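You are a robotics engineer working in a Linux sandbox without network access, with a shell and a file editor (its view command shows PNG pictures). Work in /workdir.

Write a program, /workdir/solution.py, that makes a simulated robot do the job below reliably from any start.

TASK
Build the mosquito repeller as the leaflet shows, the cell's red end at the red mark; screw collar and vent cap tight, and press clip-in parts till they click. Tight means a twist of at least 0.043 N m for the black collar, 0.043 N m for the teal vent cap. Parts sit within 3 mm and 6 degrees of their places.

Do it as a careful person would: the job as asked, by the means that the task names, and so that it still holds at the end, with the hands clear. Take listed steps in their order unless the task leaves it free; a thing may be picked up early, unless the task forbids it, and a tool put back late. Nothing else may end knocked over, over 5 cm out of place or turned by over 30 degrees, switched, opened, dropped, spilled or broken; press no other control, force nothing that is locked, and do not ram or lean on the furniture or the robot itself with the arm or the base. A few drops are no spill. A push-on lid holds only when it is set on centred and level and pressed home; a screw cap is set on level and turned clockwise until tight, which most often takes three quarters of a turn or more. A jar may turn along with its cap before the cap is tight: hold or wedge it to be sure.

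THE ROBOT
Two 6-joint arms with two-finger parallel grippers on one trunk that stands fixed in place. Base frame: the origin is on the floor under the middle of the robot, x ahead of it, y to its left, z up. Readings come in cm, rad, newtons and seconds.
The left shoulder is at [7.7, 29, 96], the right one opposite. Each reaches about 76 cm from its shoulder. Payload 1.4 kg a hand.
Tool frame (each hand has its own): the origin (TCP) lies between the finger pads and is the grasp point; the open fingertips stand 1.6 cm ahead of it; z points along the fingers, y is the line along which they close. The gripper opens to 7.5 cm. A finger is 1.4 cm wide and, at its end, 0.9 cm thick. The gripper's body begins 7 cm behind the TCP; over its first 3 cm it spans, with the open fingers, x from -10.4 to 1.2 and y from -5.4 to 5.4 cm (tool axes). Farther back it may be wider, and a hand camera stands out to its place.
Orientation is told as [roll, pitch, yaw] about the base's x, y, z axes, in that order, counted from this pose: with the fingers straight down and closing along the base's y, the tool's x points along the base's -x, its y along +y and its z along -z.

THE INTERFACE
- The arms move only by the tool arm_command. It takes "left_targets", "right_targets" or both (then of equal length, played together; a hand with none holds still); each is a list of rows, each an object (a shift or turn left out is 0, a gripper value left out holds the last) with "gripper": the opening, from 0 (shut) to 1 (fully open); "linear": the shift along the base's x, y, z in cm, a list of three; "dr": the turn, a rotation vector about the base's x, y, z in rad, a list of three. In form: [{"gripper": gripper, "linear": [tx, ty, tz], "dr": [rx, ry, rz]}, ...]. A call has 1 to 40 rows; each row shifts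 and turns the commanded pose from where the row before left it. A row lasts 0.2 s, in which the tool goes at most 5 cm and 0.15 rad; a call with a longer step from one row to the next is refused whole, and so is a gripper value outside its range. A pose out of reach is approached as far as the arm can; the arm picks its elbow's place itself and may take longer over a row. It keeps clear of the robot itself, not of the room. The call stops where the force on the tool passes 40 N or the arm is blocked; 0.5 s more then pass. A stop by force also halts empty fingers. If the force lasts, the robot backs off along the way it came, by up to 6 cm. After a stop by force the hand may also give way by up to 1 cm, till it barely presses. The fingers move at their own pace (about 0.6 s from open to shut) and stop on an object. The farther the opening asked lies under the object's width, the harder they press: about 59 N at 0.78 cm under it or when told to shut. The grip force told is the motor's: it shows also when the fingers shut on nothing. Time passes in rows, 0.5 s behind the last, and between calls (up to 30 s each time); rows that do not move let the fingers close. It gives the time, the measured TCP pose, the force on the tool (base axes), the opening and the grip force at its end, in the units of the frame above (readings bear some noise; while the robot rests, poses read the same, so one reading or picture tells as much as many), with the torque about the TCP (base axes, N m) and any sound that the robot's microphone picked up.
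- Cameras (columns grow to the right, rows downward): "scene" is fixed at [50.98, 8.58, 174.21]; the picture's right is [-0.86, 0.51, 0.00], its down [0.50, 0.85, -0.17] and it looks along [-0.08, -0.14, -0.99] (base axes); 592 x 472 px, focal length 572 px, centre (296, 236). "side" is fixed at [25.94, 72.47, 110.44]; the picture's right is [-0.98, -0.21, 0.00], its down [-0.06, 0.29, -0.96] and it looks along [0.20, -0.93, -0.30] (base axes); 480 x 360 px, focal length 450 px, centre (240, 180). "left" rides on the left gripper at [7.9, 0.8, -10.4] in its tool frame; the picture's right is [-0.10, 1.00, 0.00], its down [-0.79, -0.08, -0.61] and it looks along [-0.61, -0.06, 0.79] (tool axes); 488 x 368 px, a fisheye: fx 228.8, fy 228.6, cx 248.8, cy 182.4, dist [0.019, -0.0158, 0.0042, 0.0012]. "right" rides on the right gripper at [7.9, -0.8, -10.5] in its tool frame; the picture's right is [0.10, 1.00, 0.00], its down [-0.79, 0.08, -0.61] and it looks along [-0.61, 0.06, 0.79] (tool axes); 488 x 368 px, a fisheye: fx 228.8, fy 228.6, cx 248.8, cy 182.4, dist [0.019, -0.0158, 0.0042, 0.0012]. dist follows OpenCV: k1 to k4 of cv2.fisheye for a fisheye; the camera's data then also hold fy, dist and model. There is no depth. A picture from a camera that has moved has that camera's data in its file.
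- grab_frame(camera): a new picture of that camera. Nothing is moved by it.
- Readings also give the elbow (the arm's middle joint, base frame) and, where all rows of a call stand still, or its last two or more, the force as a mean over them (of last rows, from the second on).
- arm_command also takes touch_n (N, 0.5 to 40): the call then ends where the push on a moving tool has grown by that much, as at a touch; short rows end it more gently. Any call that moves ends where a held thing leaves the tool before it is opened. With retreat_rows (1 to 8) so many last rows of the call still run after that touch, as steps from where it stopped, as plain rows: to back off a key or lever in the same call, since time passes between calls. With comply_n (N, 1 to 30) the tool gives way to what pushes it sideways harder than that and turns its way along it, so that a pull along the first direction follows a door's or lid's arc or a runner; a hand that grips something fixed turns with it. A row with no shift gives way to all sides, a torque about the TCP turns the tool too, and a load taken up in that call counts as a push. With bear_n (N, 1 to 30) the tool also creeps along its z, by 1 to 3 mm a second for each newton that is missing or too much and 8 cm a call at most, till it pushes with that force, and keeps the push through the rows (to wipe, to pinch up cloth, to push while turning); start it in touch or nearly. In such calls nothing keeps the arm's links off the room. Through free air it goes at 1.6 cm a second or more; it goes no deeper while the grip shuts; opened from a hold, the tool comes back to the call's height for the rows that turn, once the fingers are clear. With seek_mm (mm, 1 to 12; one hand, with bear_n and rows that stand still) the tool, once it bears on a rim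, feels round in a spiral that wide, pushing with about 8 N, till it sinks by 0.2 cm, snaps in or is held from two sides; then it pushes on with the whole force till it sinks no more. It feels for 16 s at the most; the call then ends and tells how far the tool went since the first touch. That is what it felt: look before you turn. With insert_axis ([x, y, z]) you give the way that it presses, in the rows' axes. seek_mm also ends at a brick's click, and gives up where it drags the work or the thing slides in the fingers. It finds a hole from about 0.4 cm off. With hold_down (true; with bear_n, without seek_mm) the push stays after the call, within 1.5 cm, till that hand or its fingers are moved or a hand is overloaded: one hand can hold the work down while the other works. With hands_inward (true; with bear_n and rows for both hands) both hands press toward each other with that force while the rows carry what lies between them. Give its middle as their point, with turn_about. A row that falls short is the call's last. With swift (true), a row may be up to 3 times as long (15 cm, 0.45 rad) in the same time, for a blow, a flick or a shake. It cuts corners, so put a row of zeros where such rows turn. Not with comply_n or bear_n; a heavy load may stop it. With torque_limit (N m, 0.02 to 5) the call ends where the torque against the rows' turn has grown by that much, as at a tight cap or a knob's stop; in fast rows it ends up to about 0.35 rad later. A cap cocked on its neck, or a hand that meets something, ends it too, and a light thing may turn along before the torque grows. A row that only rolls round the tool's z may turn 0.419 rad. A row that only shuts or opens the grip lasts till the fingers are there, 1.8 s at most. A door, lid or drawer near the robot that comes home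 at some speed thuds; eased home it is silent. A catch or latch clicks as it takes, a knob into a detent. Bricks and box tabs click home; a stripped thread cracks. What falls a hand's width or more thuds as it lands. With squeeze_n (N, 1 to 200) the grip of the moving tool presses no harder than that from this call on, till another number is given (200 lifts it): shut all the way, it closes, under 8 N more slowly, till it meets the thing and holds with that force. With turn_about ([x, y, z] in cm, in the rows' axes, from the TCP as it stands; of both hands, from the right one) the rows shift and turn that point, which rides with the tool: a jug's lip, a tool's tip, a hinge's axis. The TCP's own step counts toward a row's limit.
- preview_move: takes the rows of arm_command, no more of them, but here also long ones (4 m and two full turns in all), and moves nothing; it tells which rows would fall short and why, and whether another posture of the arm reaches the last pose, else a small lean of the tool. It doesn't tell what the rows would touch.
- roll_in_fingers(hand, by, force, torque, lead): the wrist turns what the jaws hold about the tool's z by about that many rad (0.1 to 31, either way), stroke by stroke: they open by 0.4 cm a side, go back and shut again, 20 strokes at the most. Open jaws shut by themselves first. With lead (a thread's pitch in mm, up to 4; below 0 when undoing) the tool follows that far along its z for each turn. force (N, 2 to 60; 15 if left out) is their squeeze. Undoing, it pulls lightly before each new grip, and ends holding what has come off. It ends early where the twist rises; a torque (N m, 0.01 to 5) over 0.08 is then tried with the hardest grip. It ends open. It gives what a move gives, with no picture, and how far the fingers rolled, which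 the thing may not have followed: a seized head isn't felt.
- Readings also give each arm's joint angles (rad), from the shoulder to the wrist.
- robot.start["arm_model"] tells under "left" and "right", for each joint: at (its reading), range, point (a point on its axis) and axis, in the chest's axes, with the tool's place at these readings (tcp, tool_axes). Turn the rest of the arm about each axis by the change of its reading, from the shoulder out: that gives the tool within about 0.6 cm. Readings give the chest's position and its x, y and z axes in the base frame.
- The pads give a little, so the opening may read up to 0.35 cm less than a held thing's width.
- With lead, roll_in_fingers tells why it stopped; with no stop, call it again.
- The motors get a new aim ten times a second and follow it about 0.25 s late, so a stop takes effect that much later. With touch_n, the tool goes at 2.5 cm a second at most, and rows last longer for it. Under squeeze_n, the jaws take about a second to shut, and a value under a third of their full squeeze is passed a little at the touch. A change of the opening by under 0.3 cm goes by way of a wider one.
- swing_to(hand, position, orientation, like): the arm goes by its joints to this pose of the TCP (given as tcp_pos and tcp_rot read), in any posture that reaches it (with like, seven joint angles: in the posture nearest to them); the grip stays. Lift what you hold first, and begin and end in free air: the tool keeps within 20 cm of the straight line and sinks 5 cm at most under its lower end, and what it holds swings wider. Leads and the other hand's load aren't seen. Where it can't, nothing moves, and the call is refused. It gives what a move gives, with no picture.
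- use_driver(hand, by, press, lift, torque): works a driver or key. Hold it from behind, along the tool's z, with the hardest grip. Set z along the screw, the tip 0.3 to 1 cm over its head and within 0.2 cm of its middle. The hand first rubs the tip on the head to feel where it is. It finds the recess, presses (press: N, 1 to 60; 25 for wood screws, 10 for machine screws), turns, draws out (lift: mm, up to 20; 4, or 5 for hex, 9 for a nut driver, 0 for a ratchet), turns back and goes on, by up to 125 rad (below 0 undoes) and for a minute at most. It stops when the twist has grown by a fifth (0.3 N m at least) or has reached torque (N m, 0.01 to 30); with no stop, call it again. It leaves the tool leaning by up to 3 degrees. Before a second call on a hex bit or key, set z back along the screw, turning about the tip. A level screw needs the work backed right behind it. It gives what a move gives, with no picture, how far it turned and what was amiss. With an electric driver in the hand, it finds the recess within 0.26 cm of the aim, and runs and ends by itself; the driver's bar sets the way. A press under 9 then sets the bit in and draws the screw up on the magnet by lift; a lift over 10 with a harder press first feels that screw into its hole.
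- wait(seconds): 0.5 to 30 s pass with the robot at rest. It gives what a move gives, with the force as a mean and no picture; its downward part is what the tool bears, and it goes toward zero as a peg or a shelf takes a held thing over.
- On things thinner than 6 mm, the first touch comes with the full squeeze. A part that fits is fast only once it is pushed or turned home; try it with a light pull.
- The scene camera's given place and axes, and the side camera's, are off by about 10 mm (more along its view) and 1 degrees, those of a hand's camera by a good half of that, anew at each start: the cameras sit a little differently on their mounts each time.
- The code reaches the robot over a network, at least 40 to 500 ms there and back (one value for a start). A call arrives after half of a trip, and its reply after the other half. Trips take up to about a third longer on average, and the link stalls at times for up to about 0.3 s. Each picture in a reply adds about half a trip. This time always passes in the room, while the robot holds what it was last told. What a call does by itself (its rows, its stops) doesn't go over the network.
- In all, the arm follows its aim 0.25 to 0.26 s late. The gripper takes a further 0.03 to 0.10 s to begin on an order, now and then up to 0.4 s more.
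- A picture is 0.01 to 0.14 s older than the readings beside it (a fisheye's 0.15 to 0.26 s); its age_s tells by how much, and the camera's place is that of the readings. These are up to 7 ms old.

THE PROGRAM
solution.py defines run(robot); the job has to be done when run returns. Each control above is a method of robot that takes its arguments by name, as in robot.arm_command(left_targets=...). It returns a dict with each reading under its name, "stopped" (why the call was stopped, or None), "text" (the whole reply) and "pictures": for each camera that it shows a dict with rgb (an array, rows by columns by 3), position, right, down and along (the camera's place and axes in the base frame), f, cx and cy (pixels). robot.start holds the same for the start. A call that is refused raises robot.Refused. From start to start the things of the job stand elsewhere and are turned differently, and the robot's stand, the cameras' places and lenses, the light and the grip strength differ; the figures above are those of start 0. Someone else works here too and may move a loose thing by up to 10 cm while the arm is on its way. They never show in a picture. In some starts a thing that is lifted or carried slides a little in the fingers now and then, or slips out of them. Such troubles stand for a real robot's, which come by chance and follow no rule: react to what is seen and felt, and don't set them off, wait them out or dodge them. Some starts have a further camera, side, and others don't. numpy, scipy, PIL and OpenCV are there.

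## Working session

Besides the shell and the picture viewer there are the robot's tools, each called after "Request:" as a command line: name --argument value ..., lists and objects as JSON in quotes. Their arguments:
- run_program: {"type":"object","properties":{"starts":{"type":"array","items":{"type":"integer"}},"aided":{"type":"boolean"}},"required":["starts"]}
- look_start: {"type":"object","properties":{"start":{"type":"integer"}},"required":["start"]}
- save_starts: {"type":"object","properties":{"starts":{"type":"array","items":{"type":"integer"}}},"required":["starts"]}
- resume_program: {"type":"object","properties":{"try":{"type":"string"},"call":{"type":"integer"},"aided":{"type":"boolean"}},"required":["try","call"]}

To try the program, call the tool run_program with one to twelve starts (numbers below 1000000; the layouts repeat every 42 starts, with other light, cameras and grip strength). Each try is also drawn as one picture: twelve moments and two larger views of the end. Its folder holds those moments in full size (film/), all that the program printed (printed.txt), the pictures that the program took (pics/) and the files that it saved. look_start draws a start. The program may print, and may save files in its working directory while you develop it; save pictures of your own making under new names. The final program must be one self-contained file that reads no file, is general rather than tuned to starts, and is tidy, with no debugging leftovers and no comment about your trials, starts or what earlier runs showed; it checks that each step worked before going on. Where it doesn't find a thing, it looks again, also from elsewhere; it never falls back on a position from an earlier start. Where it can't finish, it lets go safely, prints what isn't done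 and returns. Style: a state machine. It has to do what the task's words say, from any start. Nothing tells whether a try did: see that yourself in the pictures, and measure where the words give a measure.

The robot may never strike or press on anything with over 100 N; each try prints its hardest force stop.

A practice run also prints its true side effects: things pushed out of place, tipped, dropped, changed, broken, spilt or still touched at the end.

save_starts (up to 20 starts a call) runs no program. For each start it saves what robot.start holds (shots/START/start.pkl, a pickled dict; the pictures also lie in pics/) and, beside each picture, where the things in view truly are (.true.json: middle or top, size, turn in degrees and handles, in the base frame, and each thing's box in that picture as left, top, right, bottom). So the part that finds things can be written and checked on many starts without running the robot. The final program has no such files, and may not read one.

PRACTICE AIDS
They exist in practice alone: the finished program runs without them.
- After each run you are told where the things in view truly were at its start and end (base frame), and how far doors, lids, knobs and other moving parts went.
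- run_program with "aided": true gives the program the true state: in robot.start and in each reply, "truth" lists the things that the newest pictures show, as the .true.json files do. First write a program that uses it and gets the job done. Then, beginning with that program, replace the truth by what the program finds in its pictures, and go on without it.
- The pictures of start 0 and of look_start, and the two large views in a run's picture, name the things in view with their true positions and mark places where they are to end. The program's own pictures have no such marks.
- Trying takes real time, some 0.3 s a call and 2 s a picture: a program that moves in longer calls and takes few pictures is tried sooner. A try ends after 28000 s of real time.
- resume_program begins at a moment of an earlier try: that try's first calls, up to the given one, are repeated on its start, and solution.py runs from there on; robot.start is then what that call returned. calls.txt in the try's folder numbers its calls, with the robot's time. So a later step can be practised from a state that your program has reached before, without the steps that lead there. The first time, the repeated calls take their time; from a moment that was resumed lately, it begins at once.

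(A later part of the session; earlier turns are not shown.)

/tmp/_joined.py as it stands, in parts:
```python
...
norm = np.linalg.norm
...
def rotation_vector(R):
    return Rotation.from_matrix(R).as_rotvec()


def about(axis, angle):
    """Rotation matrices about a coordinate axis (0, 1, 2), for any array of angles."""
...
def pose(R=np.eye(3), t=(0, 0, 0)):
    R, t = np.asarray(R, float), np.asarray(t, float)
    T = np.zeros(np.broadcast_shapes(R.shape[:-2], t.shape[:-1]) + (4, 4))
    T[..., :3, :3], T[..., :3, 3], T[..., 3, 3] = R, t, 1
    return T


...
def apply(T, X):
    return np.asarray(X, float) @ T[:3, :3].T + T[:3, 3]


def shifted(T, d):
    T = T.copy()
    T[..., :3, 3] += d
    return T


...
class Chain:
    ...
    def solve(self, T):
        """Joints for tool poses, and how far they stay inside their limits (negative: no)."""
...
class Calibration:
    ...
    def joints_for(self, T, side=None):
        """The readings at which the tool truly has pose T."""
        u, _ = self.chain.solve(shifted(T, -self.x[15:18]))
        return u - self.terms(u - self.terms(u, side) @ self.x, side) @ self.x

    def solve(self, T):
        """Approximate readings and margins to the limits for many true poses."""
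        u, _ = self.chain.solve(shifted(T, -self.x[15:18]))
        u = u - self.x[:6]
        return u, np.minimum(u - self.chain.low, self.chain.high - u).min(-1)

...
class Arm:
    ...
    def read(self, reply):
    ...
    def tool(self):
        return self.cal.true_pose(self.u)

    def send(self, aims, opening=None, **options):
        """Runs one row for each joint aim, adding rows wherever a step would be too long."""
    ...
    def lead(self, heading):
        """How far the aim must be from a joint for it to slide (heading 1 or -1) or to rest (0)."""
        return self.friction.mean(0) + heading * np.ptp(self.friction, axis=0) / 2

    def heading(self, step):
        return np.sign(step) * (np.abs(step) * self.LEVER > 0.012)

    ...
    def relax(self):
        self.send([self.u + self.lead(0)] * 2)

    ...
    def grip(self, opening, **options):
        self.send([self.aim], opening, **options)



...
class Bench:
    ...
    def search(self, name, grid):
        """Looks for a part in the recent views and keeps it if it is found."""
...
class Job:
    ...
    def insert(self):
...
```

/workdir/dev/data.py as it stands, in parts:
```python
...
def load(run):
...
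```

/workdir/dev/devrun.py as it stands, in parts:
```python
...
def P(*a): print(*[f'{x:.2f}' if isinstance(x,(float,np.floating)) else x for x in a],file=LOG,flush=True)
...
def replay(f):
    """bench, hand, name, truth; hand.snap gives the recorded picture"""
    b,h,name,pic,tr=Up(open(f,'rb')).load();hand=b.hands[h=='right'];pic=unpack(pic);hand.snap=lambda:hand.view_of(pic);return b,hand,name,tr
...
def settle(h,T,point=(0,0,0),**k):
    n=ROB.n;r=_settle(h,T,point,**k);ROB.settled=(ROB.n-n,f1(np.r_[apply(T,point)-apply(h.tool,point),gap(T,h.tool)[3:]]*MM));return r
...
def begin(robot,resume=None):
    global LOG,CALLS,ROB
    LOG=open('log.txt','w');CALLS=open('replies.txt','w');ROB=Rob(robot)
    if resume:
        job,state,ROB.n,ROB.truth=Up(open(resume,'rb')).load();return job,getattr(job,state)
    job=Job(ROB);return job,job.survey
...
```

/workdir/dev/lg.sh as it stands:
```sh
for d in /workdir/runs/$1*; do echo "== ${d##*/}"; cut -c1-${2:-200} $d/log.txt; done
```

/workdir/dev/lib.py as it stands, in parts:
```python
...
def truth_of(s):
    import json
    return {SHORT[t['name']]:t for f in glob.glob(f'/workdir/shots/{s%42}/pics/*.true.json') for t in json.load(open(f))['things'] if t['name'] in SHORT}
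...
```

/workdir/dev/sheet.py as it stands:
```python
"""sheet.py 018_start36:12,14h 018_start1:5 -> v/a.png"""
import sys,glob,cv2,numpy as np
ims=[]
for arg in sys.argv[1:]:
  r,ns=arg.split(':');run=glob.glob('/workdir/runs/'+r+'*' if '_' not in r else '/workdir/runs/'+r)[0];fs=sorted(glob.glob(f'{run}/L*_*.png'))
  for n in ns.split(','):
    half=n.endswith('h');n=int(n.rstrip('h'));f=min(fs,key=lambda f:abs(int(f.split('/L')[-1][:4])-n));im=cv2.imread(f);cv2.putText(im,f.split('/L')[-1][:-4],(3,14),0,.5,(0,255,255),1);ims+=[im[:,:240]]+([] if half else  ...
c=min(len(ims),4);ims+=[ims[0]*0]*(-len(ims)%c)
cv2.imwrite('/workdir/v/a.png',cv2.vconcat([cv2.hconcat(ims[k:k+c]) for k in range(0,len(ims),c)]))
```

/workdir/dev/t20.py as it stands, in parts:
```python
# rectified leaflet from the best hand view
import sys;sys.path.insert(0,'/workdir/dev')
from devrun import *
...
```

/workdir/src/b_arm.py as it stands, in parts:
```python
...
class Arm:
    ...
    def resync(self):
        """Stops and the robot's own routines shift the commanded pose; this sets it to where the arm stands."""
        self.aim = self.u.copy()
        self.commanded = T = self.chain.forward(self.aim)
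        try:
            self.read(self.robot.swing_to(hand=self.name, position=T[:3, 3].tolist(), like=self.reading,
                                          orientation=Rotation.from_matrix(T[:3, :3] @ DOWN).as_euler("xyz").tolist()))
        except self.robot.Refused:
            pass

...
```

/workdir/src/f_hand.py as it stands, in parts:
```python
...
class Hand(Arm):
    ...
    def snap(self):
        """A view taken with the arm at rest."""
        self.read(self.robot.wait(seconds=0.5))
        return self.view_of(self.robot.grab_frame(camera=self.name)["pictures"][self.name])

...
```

View /workdir/v/a.png

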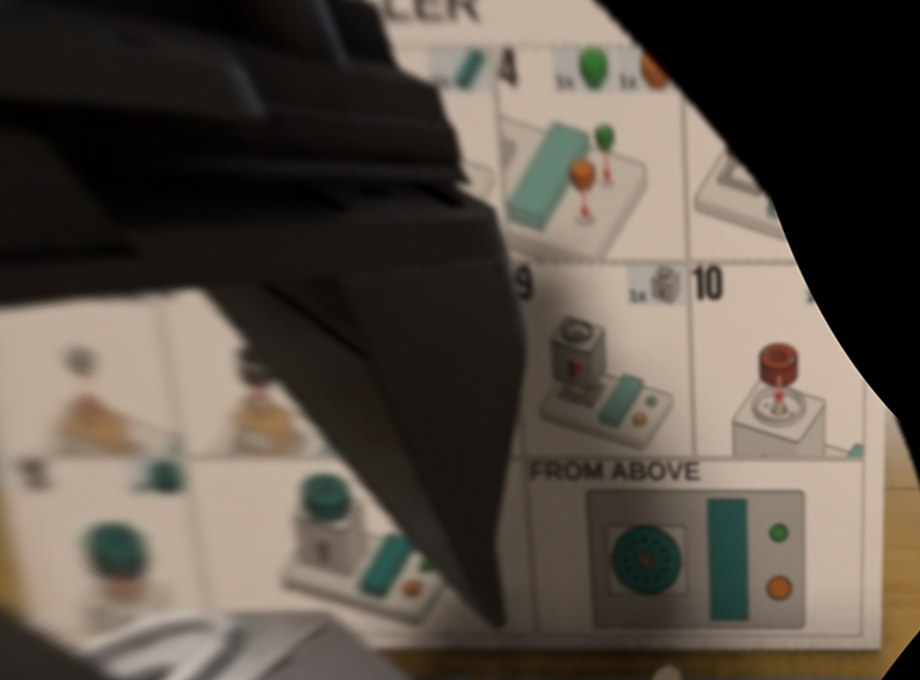

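```bash
cd /workdir; python3 - <<'E'
import re
for l in open('runs/021_start20/replies.txt'):
    n=int(l.split()[0])
    if n in range(417,428) or n in range(545,550) or n in range(671,682) or n in range(876,886):
        p=l.split(' | ');h='right' if n<700 else 'left'
        print(n,p[0].split()[1][:8],*[x.replace(h+'_','').strip()[:110] for x in p[1:] if x.startswith(h+'_') and not re.search('rot|torque|grasp',x) or re.match('heard|stopped: [^N]|fingers|strokes',x)])
E
cat runs/021_start20/printed.txt | head -20; ls runs/021_start20/film
```

```text
00_0s.png
01_56s.png
02_136s.png
03_243s.png
04_383s.png
05_606s.png
06_884s.png
07_1090s.png
08_1344s.png
09_1746s.png
10_2148s.png
11_2639s.pngTraceback (most recent call last):
  File "<stdin>", line 6, in <module>
IndexError: list index out of range
```

```bash
cd /workdir; sed -n '420p' runs/021_start20/replies.txt | cut -c1-900; cat > dev/rp.py <<'E'
"""rp.py RUN hand a-b c-d : compact replies"""
import re,sys
run,h=sys.argv[1:3];rs=[range(int(a),int(b)+1) for a,b in (x.split('-') for x in sys.argv[3:])]
for l in open(f'/workdir/runs/{run}/replies.txt'):
    p=l.strip().split(' | ');n=int(p[0])
    if any(n in r for r in rs):
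        print(n,p[1][:5],p[2][:70] if p[1] not in('swing_to','wait','grab_frame') and p[2]!='{}' else '',*[x.replace(h+'_','').strip()[:130] for x in p[3:] if x.startswith(h+'_') and not re.search('rot|grasp',x) or not re.match('left|right|clock|stopped: None',x)])
E
python3 dev/rp.py 021_start20 right 417-426 545-549 671-681; python3 dev/rp.py 021_start20 left 876-884
```

```text
420 | arm_command | {} | clock: 907.7 | left_tcp_pos: [28.69, 43.99, 96.76] | left_tcp_rot: [0.0, -0.002, 0.548] | left_ft_force: [0.0, -0.6, 0.0] | left_ft_torque: [0.01, 0.0, 0.01] | left_gripper_width: 4.1 | left_grasp_force: 0.0 | right_tcp_pos: [30.93, 13.02, 81.14] | right_tcp_rot: [0.022, -0.229, 1.974] | right_ft_force: [-4.0, -5.4, -1.3] | right_ft_torque: [0.04, -0.06, -0.01] | right_gripper_width: 3.5 | right_grasp_force: 36.2 | right joints allow a turn about the tool's z of: [2.967, -1.047]
417 arm_c  tcp_pos: [31.01, 13.04, 82.5] ft_force: [-1.1, -1.4, 0.2] ft_torque: [-0.03, 0.01, 0.0] gripper_width: 3.5
418 arm_c  tcp_pos: [30.95, 12.98, 82.1] ft_force: [-5.7, -9.0, 0.9] ft_torque: [-0.02, -0.06, 0.02] gripper_width: 3.5
419 arm_c  tcp_pos: [30.92, 12.95, 81.06] ft_force: [0.1, 1.6, 2.0] mean force: [0.03, 0.64, 2.67] ft_torque: [-0.04, -0.03, 0.0] gripper_width: 3.5
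420 arm_c  tcp_pos: [30.93, 13.02, 81.14] ft_force: [-4.0, -5.4, -1.3] ft_torque: [0.04, -0.06, -0.01] gripper_width: 3.5
421 wait  tcp_pos: [30.94, 13.02, 81.15] ft_force: [-2.2, -5.3, -1.6] mean force: [-3.43, -5.25, -1.41] ft_torque: [0.02, -0.03, 0.0] gripper_width: 3.5
422 grab_  taken
423 arm_c  tcp_pos: [30.93, 12.96, 81.0] ft_force: [-4.2, -7.2, 3.4] mean force: [-3.38, -4.6, 4.48] ft_torque: [0.04, -0.1, -0.04] gripper_width: 3.5
424 arm_c  tcp_pos: [30.91, 12.99, 80.88] ft_force: [0.7, 3.5, 10.7] mean force: [0.44, 2.59, 10.91] ft_torque: [-0.09, -0.15, 0.01] gripper_width: 3.5
425 arm_c  tcp_pos: [30.86, 12.95, 80.73] ft_force: [1.8, 4.1, 17.2] mean force: [0.81, 3.35, 17.28] ft_torque: [-0.14, -0.16, -0.01] gripper_width: 3.5
426 arm_c  tcp_pos: [30.83, 12.94, 80.6] ft_force: [-4.5, -3.7, 22.4] mean force: [-3.5, -2.84, 21.93] ft_torque: [0.02, -0.3, 0.02] gripper_width: 3.5
545 grab_  taken
546 arm_c  tcp_pos: [30.65, 13.24, 84.19] ft_force: [-0.4, 0.1, -0.6] ft_torque: [0.02, 0.06, -0.02] gripper_width: 2.49
547 arm_c  tcp_pos: [30.63, 13.22, 84.03] ft_force: [5.4, 5.5, 8.7] mean force: [3.47, 4.22, 7.93] ft_torque: [-0.2, 0.07, 0.01] gripper_width: 2.49
548 arm_c  tcp_pos: [30.66, 13.25, 84.17] ft_force: [0.7, 1.7, 1.0] ft_torque: [-0.02, -0.02, -0.02] gripper_width: 2.49
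549 roll_ {'hand': 'right', 'by': 12, 'force': 6, 'lead': 3} tcp_pos: [30.79, 13.57, 83.55] ft_force: [5.3, 7.0, -0.8] ft_torque: [-0.03, 0.0, 0.1] gripper_width: 2.57 fingers rolled: 0.035 strokes: 2 stopped: the arm has no room for the strokes
671 arm_c  tcp_pos: [30.66, 13.52, 83.57] ft_force: [2.5, 2.8, -1.1] ft_torque: [0.0, 0.04, -0.06] gripper_width: 5.57
672 arm_c  tcp_pos: [30.7, 13.43, 83.41] ft_force: [-2.9, -4.6, 3.3] ft_torque: [-0.05, 0.03, 0.02] gripper_width: 5.57
673 arm_c  tcp_pos: [30.69, 13.3, 82.85] ft_force: [1.0, 1.7, 6.8] mean force: [0.94, 0.99, 6.92] ft_torque: [-0.11, 0.02, -0.01] gripper_width: 5.57
674 arm_c  tcp_pos: [30.7, 13.36, 83.03] ft_force: [4.3, 6.6, 2.8] ft_torque: [-0.09, 0.0, -0.02] gripper_width: 5.57
675 wait  tcp_pos: [30.7, 13.36, 83.03] ft_force: [4.8, 6.1, 1.8] mean force: [3.82, 5.98, 1.99] ft_torque: [-0.12, 0.04, 0.05] gripper_width: 5.57
676 grab_  taken
677 arm_c  tcp_pos: [30.59, 13.4, 83.05] ft_force: [2.6, 5.1, 1.4] ft_torque: [-0.08, 0.03, 0.03] gripper_width: 5.57
678 arm_c  tcp_pos: [30.62, 13.33, 82.86] ft_force: [1.7, 2.0, 7.0] mean force: [0.74, 1.52, 5.94] ft_torque: [-0.15, 0.1, 0.02] gripper_width: 5.57
679 arm_c  tcp_pos: [30.59, 13.27, 82.75] ft_force: [-2.1, -3.6, 11.3] mean force: [-1.21, -1.92, 10.94] ft_torque: [-0.09, -0.01, -0.02] gripper_width: 5.57
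680 arm_c  tcp_pos: [30.58, 13.23, 82.6] ft_force: [1.8, 1.9, 17.3] mean force: [0.88, 0.61, 17.54] ft_torque: [-0.19, 0.12, 0.01] gripper_width: 5.57
681 arm_c  tcp_pos: [30.45, 12.98, 82.32] ft_force: [0.2, -0.5, 23.5] mean force: [0.55, 0.48, 23.16] ft_torque: [-0.14, 0.14, -0.01] gripper_width: 5.57
876 swing  tcp_pos: [31.8, 13.29, 86.94] ft_force: [-0.1, 0.1, 2.2] ft_torque: [-0.03, -0.17, -0.01] gripper_width: 4.82
877 arm_c  tcp_pos: [31.79, 13.23, 89.33] ft_force: [0.1, 0.3, -2.1] ft_torque: [0.06, 0.01, -0.02] gripper_width: 4.82
878 arm_c  tcp_pos: [31.8, 13.23, 89.33] ft_force: [-1.3, 0.0, -2.3] mean force: [-0.64, 0.17, -1.67] ft_torque: [-0.02, -0.01, -0.04] gripper_width: 4.82
879 arm_c  tcp_pos: [31.81, 13.19, 89.77] ft_force: [-1.6, 0.0, -1.8] ft_torque: [-0.05, -0.01, 0.01] gripper_width: 4.82
880 arm_c  tcp_pos: [40.71, 5.57, 80.18] ft_force: [1.7, -2.8, 6.2] ft_torque: [0.16, 0.44, 0.01] gripper_width: 4.67 heard: pop, pop
881 wait  tcp_pos: [40.73, 5.57, 80.14] ft_force: [3.2, -4.5, 5.2] mean force: [2.16, -4.43, 5.55] ft_torque: [0.23, 0.43, 0.02] gripper_width: 4.67
882 grab_  taken
883 arm_c  tcp_pos: [40.93, 5.23, 78.75] ft_force: [-1.1, -3.0, 6.1] ft_torque: [0.24, 0.28, 0.18] gripper_width: 4.69
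884 arm_c  tcp_pos: [40.95, 5.18, 78.47] ft_force: [-2.6, -2.2, 5.1] ft_torque: [0.22, 0.17, 0.15] gripper_width: 4.69
```

```bash
cd /workdir; export OMP_NUM_THREADS=1; ls runs/021_start20/K08[6-9]*; cat > dev/t21.py <<'E'
import sys;sys.path.insert(0,'/workdir/dev')
from devrun import *
import devrun as D
for f in sys.argv[2:]:
    b,h,name,tr=replay(f'/workdir/runs/{sys.argv[1]}/K{int(f):04d}.pkl')
    print(f,*[f"{k}:{np.round(t['centre'][:2],1)}z{t['foot_top_z'][0]-75:.1f}-{t['foot_top_z'][1]-75:.1f}t{t['tilt']}" for k,t in tr.items() if k in('foot','refill','shell','cap','ring','collar','wick','holder')])
E
python3 dev/t21.py 021_start20 $(ls runs/021_start20/K08[6-9]* | sed 's/.*K0//;s/.pkl//'); python3 dev/sheet.py 021_start20:866h,874h,882h,888h
```

```text
runs/021_start20/K0860.pkl
runs/021_start20/K0863.pkl
runs/021_start20/K0874.pkl
runs/021_start20/K0882.pkl
runs/021_start20/K0893.pkl
runs/021_start20/K0896.pkl
runs/021_start20/K0899.pkl
860 foot:[34.3 14.4]z0.0-3.2t0 refill:[31.  13.1]z2.0-7.4t0 wick:[31.1 13.1]z2.4-10.9t0 holder:[31.  13.1]z6.8-8.2t0 collar:[31.  13.1]z6.9-9.1t0 shell:[31. 13.]z2.7-10.2t1 ring:[31.  12.9]z9.1-11.4t1 cap:[31.  12.9]z9.9-12.4t1
863 foot:[34.3 14.4]z0.0-3.2t0 refill:[31.  13.1]z2.0-7.4t0 wick:[31.1 13.1]z2.4-10.9t0 holder:[31.  13.1]z6.8-8.2t0 collar:[31.  13.1]z6.9-9.1t0 shell:[31. 13.]z2.7-10.2t1 ring:[31.  12.9]z9.1-11.4t1 cap:[31.  12.9]z9.9-12.5t1
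874 foot:[34.3 14.4]z0.0-3.2t0 refill:[31.  13.1]z2.0-7.4t0 wick:[31.1 13.1]z2.4-10.9t0 holder:[31.  13.1]z6.8-8.2t0 collar:[31. 13.]z6.9-9.1t0 shell:[31.  12.9]z2.7-10.2t1 ring:[31.  12.9]z9.1-11.4t1 cap:[31.  12.9]z9.9-12.4t1
882 foot:[34.3 14.4]z0.0-3.2t0 refill:[32.8 10.3]z2.7-6.5t98 wick:[34.1  8.7]z3.3-5.1t96 holder:[34.7  7.8]z2.9-5.2t99 collar:[34.8  7.7]z2.3-5.9t98 shell:[36.   8.1]z2.4-7.4t90 ring:[39.1  6. ]z3.6-6.3t90 cap:[39.9  5.5]z1.9-8.1t90
893 foot:[34.3 14.5]z0.0-3.2t0 refill:[33.2  8.8]z1.9-7.0t109 wick:[34.5  7.6]z1.8-5.6t110 holder:[35.4  6.7]z2.1-4.4t113 collar:[35.5  6.7]z1.3-5.4t109 shell:[36.2  7.2]z0.1-8.1t108 ring:[39.3  5.2]z1.1-4.9t108 cap:[40.1  4.8]z-0.5-6.0t108
896 foot:[34.3 14.5]z0.0-3.2t0 refill:[33.2  8.8]z1.9-7.0t109 wick:[34.5  7.5]z1.8-5.6t110 holder:[35.4  6.6]z2.1-4.4t113 collar:[35.4  6.6]z1.3-5.4t109 shell:[36.2  7.1]z0.1-8.1t107 ring:[39.3  5.2]z1.1-4.9t107 cap:[40.1  4.8]z-0.5-5.9t107
899 foot:[34.3 14.5]z0.0-3.2t0 refill:[33.2  8.8]z1.9-7.0t109 wick:[34.5  7.5]z1.8-5.6t110 holder:[35.4  6.6]z2.1-4.4t113 collar:[35.4  6.6]z1.3-5.3t109 shell:[36.2  7.1]z0.1-8.1t107 ring:[39.3  5.2]z1.1-4.9t107 cap:[40.1  4.7]z-0.5-5.9t107
```

View /workdir/v/a.png

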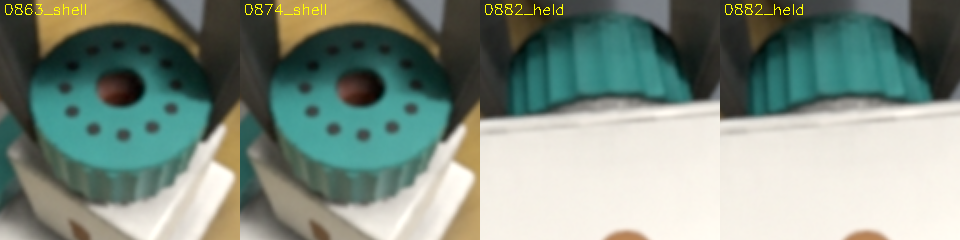

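View /workdir/runs/021_start20/film.png

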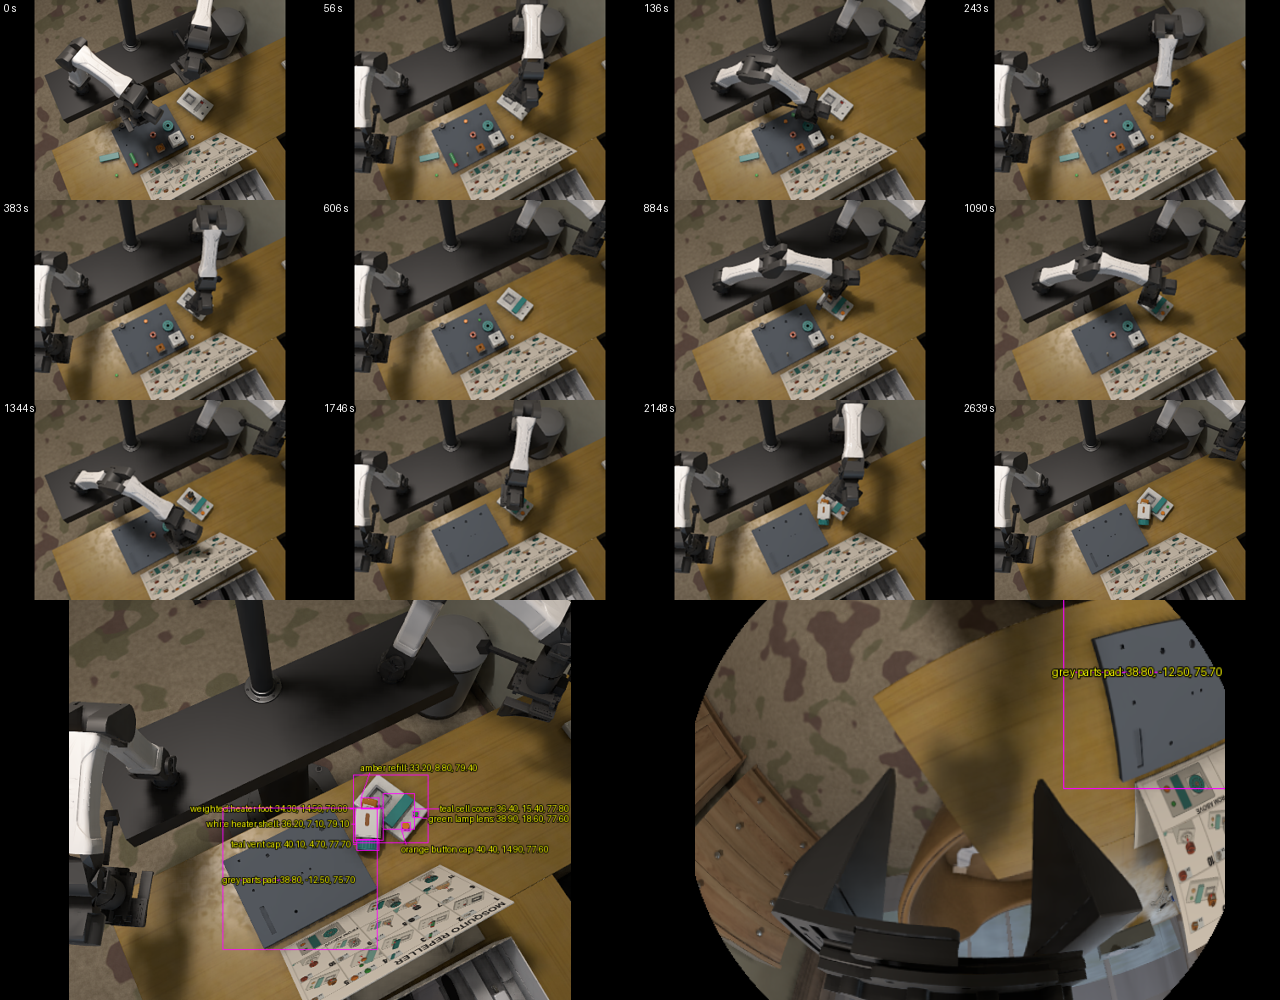

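```bash
cd /workdir; grep -n -B8 -A4 'room for' runs/021_start36/log.txt | cut -c1-150; grep -h 'roll_in' runs/021_start36/replies.txt | cut -c1-900; grep -c . runs/021_start36/calls.txt; grep -n 'roll_in' runs/021_start*/calls.txt | cut -c1-200; python3 - <<'E'
import pickle,numpy as np
s=pickle.load(open('/workdir/shots/0/start.pkl','rb'));print(np.round(s['arm_model']['left']['range'],2).tolist())
E
```

```text
28-CHECK #380 -3.60 -0.11 z2.0-7.4 t0 y-1
29-PICK #388 holder left final th=0 1.39 t=740
30-INSERT #408 [1.0 -0.3 7.6] r0.4/1.1 -3.70 -0.12 z7.7-9.1 t1 y-5
31-   !!  heard: snap
32-CHECK #414 -3.61 -0.01 z6.8-8.2 t0 y-5
33-PICK #423 collar left final th=0 1.00 t=804
34-INSERT #454 [0.6 -0.4 20.4] r0.5/0.9 -3.61 -0.01 z8.5-10.8 t1 y-112
35-SCREW #461 [-0.7 0.2 8.0] r0.0/0.9 -3.52 0.09 z7.3-9.7 t1 y-112
36:   !! the arm has no room for the strokes
37-  routine 30s fingers rolled: 1.885 strokes: 5
38-CHECK #467 -3.61 -0.01 z6.8-9.1 t0 y145
39-PICK #476 wick right final th=20 4.68 t=935
40-INSERT #504 [0.3 0.2 62.0] r1.0/1.3 -3.69 -0.22 z8.7-17.2 t1 y72
463 | roll_in_fingers | {'hand': 'left', 'by': 12, 'force': 6, 'lead': 3} | clock: 909.8 | left_tcp_pos: [34.5, 14.48, 83.13] | left_tcp_rot: [0.03, 0.014, -2.298] | left_ft_force: [4.2, -2.2, -0.3] | left_ft_torque: [0.04, 0.01, 0.1] | left_gripper_width: 2.57 | left_grasp_force: 6.8 | right_tcp_pos: [29.03, -43.88, 96.42] | right_tcp_rot: [-0.003, 0.0, -0.55] | right_ft_force: [-1.0, 0.0, -0.9] | right_ft_torque: [0.0, -0.02, 0.01] | right_gripper_width: 5.97 | right_grasp_force: 0.2 | fingers rolled: 1.885 | strokes: 5 | stopped: the arm has no room for the strokes
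1334
runs/021_start20/calls.txt:549:549 1177.9 s roll_in_fingers
runs/021_start36/calls.txt:463:463 909.8 s roll_in_fingers
[[-2.58, 3.02], [-1.54, 2.06], [0.0, 0.0], [0.03, 3.05], [-1.54, 1.54], [0.03, 3.11], [-2.06, 2.06]]
```

```bash
cd /workdir; cat > solution.py <<'E'
import sys
sys.path.insert(0,'/workdir/dev')
import devrun as D
from devrun import *
D.QUIET=True
def run(robot):
    job,state=begin(robot,'/workdir/runs/021_start36/ck0461.pkl')
    h=job.hand;R=D.ROB
    def show(tag):
        tq=R.last.get('left_ft_torque');f=R.last.get('left_ft_force');R.grab_frame(camera='left');t=R.truth
        P(tag,'#%d'%R.n,'tq',tq,'f',f,'w',h.width,'| collar z%.2f yaw %.0f t%s'%(t['collar']['centre'][2]-75,t['collar']['yaw'],t['collar']['tilt']),'foot',t['foot']['centre'][:2],t['foot']['yaw'],'refill',t['refill']['yaw'])
    h.relax();show('start')
    T0=h.tool;c=apply(T0,h.held.middle)
    def at(a,down): Q=about(2,-a);return shifted(pose(Q,c-Q@c)@T0,-down*EZ)
    A=np.arange(-30,31)*.1;m=h.cal.solve(np.array([at(a,0) for a in A]))[1];ok=A[m>.1];lo,hi=ok.min(),min(ok.max(),ok.min()+2.4);P('range',lo,hi,ok.max())
    def spin(a,b,d0,d1,**o):
        n=int(abs(b-a)/(.07 if o else .13))+1;path=[h.cal.joints_for(at(a+(b-a)*k/n,d0+(d1-d0)*k/n)) for k in range(1,n+1)]
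        hs=h.heading(np.diff([h.u,*path],axis=0));aims=[u+h.lead(x) for u,x in zip(path,hs)]
        h.send([*aims,aims[-1]],**o)
    def where(): return -rotation_vector(h.tool[:3,:3]@T0[:3,:3].T)[2]
    a=0;down=.5
    h.grip(0,squeeze_n=8)
    for stroke in range(6):
        if stroke or hi<.5:
            h.grip(3.4);spin(where(),lo,down,down);h.settle(at(lo,down),h.held.middle,within=.08,tries=2);h.grip(0,squeeze_n=8);a=lo
        while a<hi-.05:
            b=min(hi,a+.8)
            try: spin(a,b,down,down+.04,torque_limit=.06)
            except Trouble as e: P('STOP at',where())
            down+=.02;a=b;show('s%d a%.1f'%(stroke,where()))
        if stroke==0: c=apply(h.tool,h.held.middle)+down*EZ
    h.relax();h.grip(4);show('end')
E
```

```text
(no output)
```

Request:
resume_program --try "runs/021_start36" --call 461 --aided true

```text
start 36: the program ran to its end; ended at 1034 s after 71 calls; force stops 0; side effects: none; picture: runs/022_start36/film.png
truly, at the start (base frame, cm): weighted heater foot middle [34.4, 18.7, 76.6], turned 85.0 degrees; green heater cell middle [39.8, -23.5, 77.1], turned -90.0 degrees; amber refill middle [41.0, -10.7, 79.1], turned -90.0 degrees; beige wick middle [41.0, -17.0, 79.4], turned -90.0 degrees; teal cell cover middle [28.3, -23.5, 76.8], turned -90.0 degrees; white wick holder middle [29.7, 5.3, 75.7], turned -21.0 degrees; black collar middle [28.7, -18.1, 77.5], turned 62.0 degrees; white heater shell middle [41.0, -2.7, 80.1], turned -90.0 degrees; brown heating ring middle [33.8, -10.7, 77.1], turned -90.0 degrees; teal vent cap middle [26.6, -8.3, 77.6], turned -64.0 degrees; orange button cap middle [34.1, 7.3, 75.8], turned -165.0 degrees; green lamp lens middle [34.3, -30.2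, 75.8], turned -73.0 degrees; grey parts pad middle [33.8, -12.5, 75.7], turned -90.0 degrees; mosquito repeller leaflet middle [56.5, -3.0, 88.3], turned -90.0 degrees
truly, at the end (base frame, cm): weighted heater foot middle [34.4, 18.7, 76.6], turned 85.0 degrees; green heater cell middle [34.6, 20.9, 77.4], turned 85.0 degrees; amber refill middle [34.2, 15.1, 79.7], turned 84.0 degrees; beige wick middle [41.0, -17.0, 79.4], turned -90.0 degrees; teal cell cover middle [34.4, 20.6, 78.3], turned -95.0 degrees; white wick holder middle [34.2, 15.1, 82.5], turned 70.0 degrees; black collar middle [34.2, 15.1, 82.4], turned -30.0 degrees; white heater shell middle [41.0, -2.7, 80.1], turned -90.0 degrees; brown heating ring middle [33.8, -10.7, 77.1], turned -90.0 degrees; teal vent cap middle [26.6, -8.3, 77.6], turned -64.0 degrees; orange button cap middle [37.0, 24.3, 77.7], turned 117.0 degrees; green lamp lens middle [32.9, 24.6, 77.6], turned -175.0 degrees; mosquito repeller leaflet middle [56.5, -3.0, 88.3], turned -90.0 degrees; grey parts pad middle [33.8, -12.5, 75.7], turned -90.0 degrees
```

```bash
cd /workdir; sh dev/lg.sh 022
```

```text
== 022_start36
start #463 tq [0.0, -0.07, -0.03] f [0.5, -0.3, 3.2] w 2.51 | collar z8.40 yaw -29 t4 foot [34.4, 18.7] 85.00 refill 85.00
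range -2.10 0.30 1.90
s0 a-1.3 #471 tq [-0.05, 0.04, 0.05] f [-3.7, 2.3, -1.1] w 2.58 | collar z8.00 yaw -73 t1 foot [34.4, 18.7] 85.00 refill 84.00
s0 a-0.5 #473 tq [0.05, -0.06, 0.06] f [-5.1, 3.2, 0.2] w 2.58 | collar z7.90 yaw -119 t0 foot [34.4, 18.7] 85.00 refill 83.00
s0 a0.3 #475 tq [0.03, 0.01, 0.06] f [5.4, -3.2, -0.4] w 2.58 | collar z8.00 yaw -165 t0 foot [34.4, 18.7] 85.00 refill 83.00
s1 a-1.3 #482 tq [-0.04, -0.03, 0.08] f [-5.1, 2.8, -1.2] w 2.56 | collar z7.90 yaw 150 t1 foot [34.4, 18.7] 85.00 refill 84.00
s1 a-0.5 #484 tq [-0.01, -0.01, 0.05] f [-4.8, 2.9, -0.7] w 2.56 | collar z7.90 yaw 104 t1 foot [34.4, 18.7] 85.00 refill 84.00
s1 a0.3 #486 tq [0.05, -0.01, 0.03] f [4.6, -2.1, -0.4] w 2.52 | collar z7.90 yaw 58 t1 foot [34.4, 18.7] 85.00 refill 85.00
s2 a-1.3 #493 tq [0.02, 0.05, 0.07] f [-4.0, 1.7, 0.1] w 2.58 | collar z7.70 yaw 12 t0 foot [34.4, 18.7] 85.00 refill 83.00
s2 a-0.5 #495 tq [-0.01, -0.07, 0.04] f [-5.9, 3.7, -0.2] w 2.58 | collar z7.70 yaw -35 t0 foot [34.4, 18.7] 85.00 refill 83.00
s2 a0.3 #497 tq [0.02, 0.03, 0.09] f [5.6, -3.4, -0.8] w 2.58 | collar z7.80 yaw -81 t0 foot [34.4, 18.7] 85.00 refill 83.00
s3 a-1.3 #503 tq [-0.03, 0.0, 0.09] f [-5.6, 2.0, -0.4] w 2.62 | collar z7.70 yaw -125 t1 foot [34.4, 18.7] 85.00 refill 84.00
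s3 a-0.5 #505 tq [0.0, 0.06, 0.05] f [-5.0, 2.9, 0.4] w 2.62 | collar z7.70 yaw -172 t1 foot [34.4, 18.7] 85.00 refill 84.00
s3 a0.3 #507 tq [0.05, 0.03, 0.08] f [5.5, -2.8, -1.0] w 2.62 | collar z7.70 yaw 142 t1 foot [34.4, 18.7] 85.00 refill 83.00
s4 a-1.3 #514 tq [0.0, 0.01, 0.06] f [-5.1, 2.3, -0.6] w 2.61 | collar z7.50 yaw 97 t0 foot [34.4, 18.7] 85.00 refill 84.00
s4 a-0.5 #516 tq [0.0, 0.01, 0.03] f [-5.0, 2.7, 0.4] w 2.61 | collar z7.50 yaw 51 t0 foot [34.4, 18.7] 85.00 refill 83.00
   !!  heard: snap
s4 a0.3 #518 tq [0.05, 0.0, 0.05] f [5.2, -2.7, -1.0] w 2.61 | collar z7.60 yaw 5 t0 foot [34.4, 18.7] 85.00 refill 84.00
s5 a-1.3 #525 tq [-0.04, -0.03, 0.16] f [-3.8, 3.4, 0.5] w 2.57 | collar z7.40 yaw -30 t0 foot [34.4, 18.7] 85.00 refill 83.00
s5 a-0.5 #527 tq [0.05, 0.0, 0.21] f [-6.0, 2.3, 0.2] w 2.63 | collar z7.40 yaw -30 t0 foot [34.4, 18.7] 85.00 refill 83.00
s5 a0.3 #529 tq [0.04, 0.03, 0.21] f [5.0, -3.4, -2.0] w 2.63 | collar z7.40 yaw -30 t1 foot [34.4, 18.7] 85.00 refill 83.00
end #532 tq [-0.02, -0.04, -0.04] f [-0.8, 1.5, -1.5] w 4.03 | collar z7.40 yaw -30 t0 foot [34.4, 18.7] 85.00 refill 84.00
```

```bash
cd /workdir; python3 - <<'E'
import os,glob,time
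for d in sorted(glob.glob('runs/01[089]*')+glob.glob('runs/02*')):
    fs=glob.glob(d+'/pics/*.png');ts=sorted(os.path.getmtime(f) for f in fs)
    c=open(d+'/calls.txt').read().splitlines() if os.path.exists(d+'/calls.txt') else []
    k=sorted(os.path.getmtime(f) for f in glob.glob(d+'/K*.pkl')+glob.glob(d+'/ck*.pkl')) or ts
    print(d,len(c),'calls',len(fs),'pics',c[-1].split()[1] if c else '','sim s; real',time.strftime('%H:%M',time.gmtime(k[0])),time.strftime('%H:%M',time.gmtime(k[-1])),round(k[-1]-k[0]))
E
python3 - <<'E'
import os,glob
for r in ('021_start20',):
    k=sorted((int(f[-8:-4]),os.path.getmtime(f)) for f in glob.glob(f'/workdir/runs/{r}/ck*.pkl'))
    print([(n,round(t-k[0][1])) for n,t in k[::8]])
E
head -c 600 runs/022_start36/calls.txt; tail -3 runs/022_start36/calls.txt; ls -la --time-style=full-iso runs/022_start36 | head -20
```

```text
runs/010_start15 66 calls 24 pics 119.7 sim s; real 00:00 00:00 0
runs/010_start19 52 calls 20 pics 111.2 sim s; real 00:00 00:00 0
runs/010_start2 83 calls 30 pics 160.9 sim s; real 00:00 00:00 0
runs/010_start23 51 calls 20 pics 103.5 sim s; real 00:00 00:00 0
runs/010_start24 83 calls 30 pics 166.5 sim s; real 00:00 00:00 0
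runs/010_start25 59 calls 22 pics 124.2 sim s; real 00:00 00:00 0
runs/010_start32 89 calls 32 pics 161.5 sim s; real 00:00 00:00 0
runs/010_start35 31 calls 14 pics 62.0 sim s; real 00:00 00:00 0
runs/010_start6 83 calls 30 pics 158.2 sim s; real 00:00 00:00 0
runs/010_start9 65 calls 24 pics 109.7 sim s; real 00:00 00:00 0
runs/018_start1 243 calls 37 pics 493.5 sim s; real 09:40 09:48 464
runs/018_start20 194 calls 32 pics 417.7 sim s; real 09:40 09:42 125
runs/018_start36 196 calls 35 pics 362.5 sim s; real 09:40 09:46 367
runs/018_start41 277 calls 39 pics 581.4 sim s; real 09:40 09:44 225
runs/019_start1 124 calls 28 pics 261.4 sim s; real 09:54 09:59 333
runs/019_start20 122 calls 28 pics 275.8 sim s; real 09:54 10:00 366
runs/019_start36 113 calls 28 pics 222.3 sim s; real 09:54 09:59 283
runs/019_start41 136 calls 30 pics 293.0 sim s; real 09:54 10:00 382
runs/020_start20 141 calls 33 pics 325.3 sim s; real 10:04 10:10 362
runs/020_start36 227 calls 50 pics 439.8 sim s; real 10:03 10:12 516
runs/021_start20 1201 calls 270 pics 2638.9 sim s; real 10:18 11:20 3741
runs/021_start36 1334 calls 290 pics 2752.0 sim s; real 10:18 11:25 4026
runs/022_start36 532 calls 20 pics 1034.4 sim s; real 00:00 00:00 0
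[(0, 0), (87, 233), (132, 333), (191, 512), (232, 615), (304, 842), (347, 953), (396, 1070), (438, 1144), (478, 1221), (547, 1369), (603, 1504), (658, 1661), (707, 1801), (750, 1969), (802, 2153), (861, 2565), (962, 3020), (1098, 3431)]
1 6.5 s arm_command
2 9.2 s arm_command
3 10.3 s wait
4 10.4 s grab_frame
5 14.5 s arm_command
6 15.5 s wait
7 15.6 s grab_frame
8 21.1 s arm_command
9 22.2 s wait
10 22.3 s grab_frame
11 25.4 s arm_command
12 26.5 s wait
13 26.5 s grab_frame
14 30.3 s arm_command
15 36.5 s arm_command
16 37.5 s wait
17 37.6 s grab_frame
18 41.2 s arm_command
19 42.3 s wait
20 42.4 s grab_frame
21 46.8 s arm_command
22 47.8 s wait
23 47.9 s grab_frame
24 51.7 s arm_command
25 52.8 s wait
26 52.9 s grab_frame
27 67.7 s arm_command
28 71.0 s arm_command
29 72.1 s wait
30 72.2 s grab_frame
31 76.8 s arm_command
3530 1033.3 s arm_command
531 1034.3 s arm_command
532 1034.4 s grab_frame
total 1404
drwxr-xr-x  4 agent agent    4096 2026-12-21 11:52:01.721490812 +0000 .
drwxr-xr-x 42 agent agent    4096 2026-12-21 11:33:46.009453049 +0000 ..
-rw-r--r--  1 agent agent   11841 1970-01-01 00:00:00.000000000 +0000 calls.txt
drwxr-xr-x  2 agent agent    4096 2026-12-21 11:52:01.677490811 +0000 film
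-rw-r--r--  1 agent agent 1366179 1970-01-01 00:00:00.000000000 +0000 film.png
-rw-r--r--  1 agent agent    2548 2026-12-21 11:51:22.841489472 +0000 log.txt
drwxr-xr-x  2 agent agent    4096 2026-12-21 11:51:22.827536844 +0000 pics
-rw-r--r--  1 agent agent       0 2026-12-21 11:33:47.445589521 +0000 printed.txt
-rw-r--r--  1 agent agent   28647 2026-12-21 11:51:22.841489472 +0000 replies.txt
-rw-r--r--  1 agent agent    1760 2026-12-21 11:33:46.018326269 +0000 solution.py
```

```bash
cd /workdir
cat dev/t12.py; cat dev/t11.py | head -40; ls /tmp/*.pkl dev/*.pkl 2>/dev/null; export OMP_NUM_THREADS=1; python3 - <<'E'
import sys;sys.path.insert(0,'dev')
from lib import *
import json
print(json.dumps(truth_of(5)['cover']))
o=[]
for s in range(42):
    t=truth_of(s)
    if 'foot' not in t: print(s,'nofoot');continue
    f=t['foot'];c=np.array(f['centre']);y=np.radians(f['yaw']);o.append((round(norm(c[:2]-[6,30]),1),s,c[:2].round(1).tolist(),np.round(t['pad']['centre'][:2],1).tolist()))
for r in sorted(o)[::-1][:24]: print(r)
E
```

```text
from lib import *
class B:
    def __init__(b,s):
        st=start_of(s);b.hands=[]
        for n in('left','right'):
            h=Hand.__new__(Hand);Arm.__init__(h,Fake(st),n);b.hands.append(h)
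        tr=truth_of(s);b.things={'trunk':Thing('trunk',np.eye(4))};b.tr=tr
        for k,t in tr.items():
            c=np.array(t['centre']);R=about(2,np.radians(t['yaw']+90*(k=='pad')))@about(1 if k!='shell' else 0,np.radians(t['tilt']))
            if k=='cell': R=about(1,QUARTER)
            b.things[k]=Thing(k,laid(SHAPES[k],R,c,t['foot_top_z'][0]))
        b.pad=b.things['pad']
    def relief(b,*w): return Relief([t for k,t in b.things.items() if k not in w])
if __name__=='__main__':
  for s in range(int(sys.argv[1]),42,int(sys.argv[2])):
    b=B(s);out=[];t0=time.time()
    for k in STEPS:
        o=k[:4]+':'
        if k not in b.things: out.append(o+'?');b.things[k]=Thing(k,PARTS[k].seat,base=b.things[PARTS[k].carrier]);continue
        for n in range(4):
            leg=Planner(k,b).first_leg()
            if not leg: o+='b';leg=Planner(k,b,True).first_leg()
            if not leg: o+='FAIL';break
            th=round(np.degrees(np.arctan2(np.hypot(*leg.grip[:2,2]),-leg.grip[2,2]))/10)-9*(k=='cell')
            o+=leg.hand.name[0].upper()+(str(th) if th else '')
            b.things[k].T=leg.goals[0]
            if leg.final: break
        b.things[k]=Thing(k,PARTS[k].seat,base=b.things[PARTS[k].carrier])
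        if 'FAIL' in o or 'b' in o[5:] or len(o)>9 or '5' in o: out.append(o)
    print(s,f'{time.time()-t0:.0f}s',*out,flush=True)
from lib import *
out=[]
for s in range(42):
    t=truth_of(s)
    if 'foot' not in t: print(s,'no foot');continue
    f=t['foot'];a=np.radians(f['yaw']);c=np.array(f['centre'][:2]);p=c+SOCKET_X*np.array([np.cos(a),np.sin(a)])
    left=[k[:3] for k,v in t.items() if k not in('foot','pad') and v['centre'][1]>t['pad']['centre'][1]+14.5]
    out.append((norm(p-[6,30]),s,norm(p-[6,-30]),c,f['yaw'],np.array(t['pad']['centre'][:2]),left))
for o in sorted(out,key=lambda o:-o[0])[:20]: print('%.0f s%d R%.0f'%o[:3],*o[3:])
print([round(o[0]) for o in sorted(out,key=lambda o:-o[0])[20:]])
{"name": "teal cell cover", "centre": [32.4, -20.5, 76.1], "size": [2.7, 8.8, 1.9], "yaw": 17.0, "tilt": 35, "foot_top_z": [74.6, 77.7], "box": [85, 137, 118, 167]}
(np.float64(51.4), 3, [56.0, 18.1], [53.8, -12.5])
(np.float64(49.7), 17, [53.7, 16.1], [48.8, -12.5])
(np.float64(49.0), 27, [48.9, 6.3], [48.8, -22.5])
(np.float64(48.8), 29, [48.3, 5.6], [48.8, -22.5])
(np.float64(47.8), 4, [50.0, 11.3], [48.8, -17.5])
(np.float64(47.4), 40, [49.0, 10.0], [48.8, -17.5])
(np.float64(47.4), 38, [51.8, 17.7], [48.8, -7.5])
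(np.float64(46.9), 32, [46.5, 6.4], [48.8, -22.5])
(np.float64(46.9), 14, [50.1, 14.0], [48.8, -12.5])
(np.float64(46.7), 25, [51.9, 21.4], [48.8, -7.5])
(np.float64(46.6), 28, [51.1, 18.1], [53.8, -12.5])
(np.float64(45.4), 10, [46.9, 10.2], [48.8, -12.5])
(np.float64(43.5), 37, [46.4, 14.0], [43.8, -17.5])
(np.float64(43.1), 18, [45.6, 13.0], [43.8, -17.5])
(np.float64(43.0), 33, [45.8, 13.8], [48.8, -17.5])
(np.float64(43.0), 15, [48.6, 23.9], [48.8, -7.5])
(np.float64(42.9), 23, [44.0, 10.0], [43.8, -17.5])
(np.float64(41.9), 16, [43.4, 11.0], [43.8, -17.5])
(np.float64(41.6), 22, [47.3, 24.7], [43.8, -7.5])
(np.float64(41.5), 0, [46.6, 21.5], [48.8, -7.5])
(np.float64(41.3), 35, [41.5, 8.8], [43.8, -17.5])
(np.float64(41.1), 6, [42.1, 10.3], [38.8, -17.5])
(np.float64(40.2), 26, [43.1, 14.6], [43.8, -12.5])
(np.float64(40.0), 39, [41.4, 11.3], [38.8, -17.5])
```

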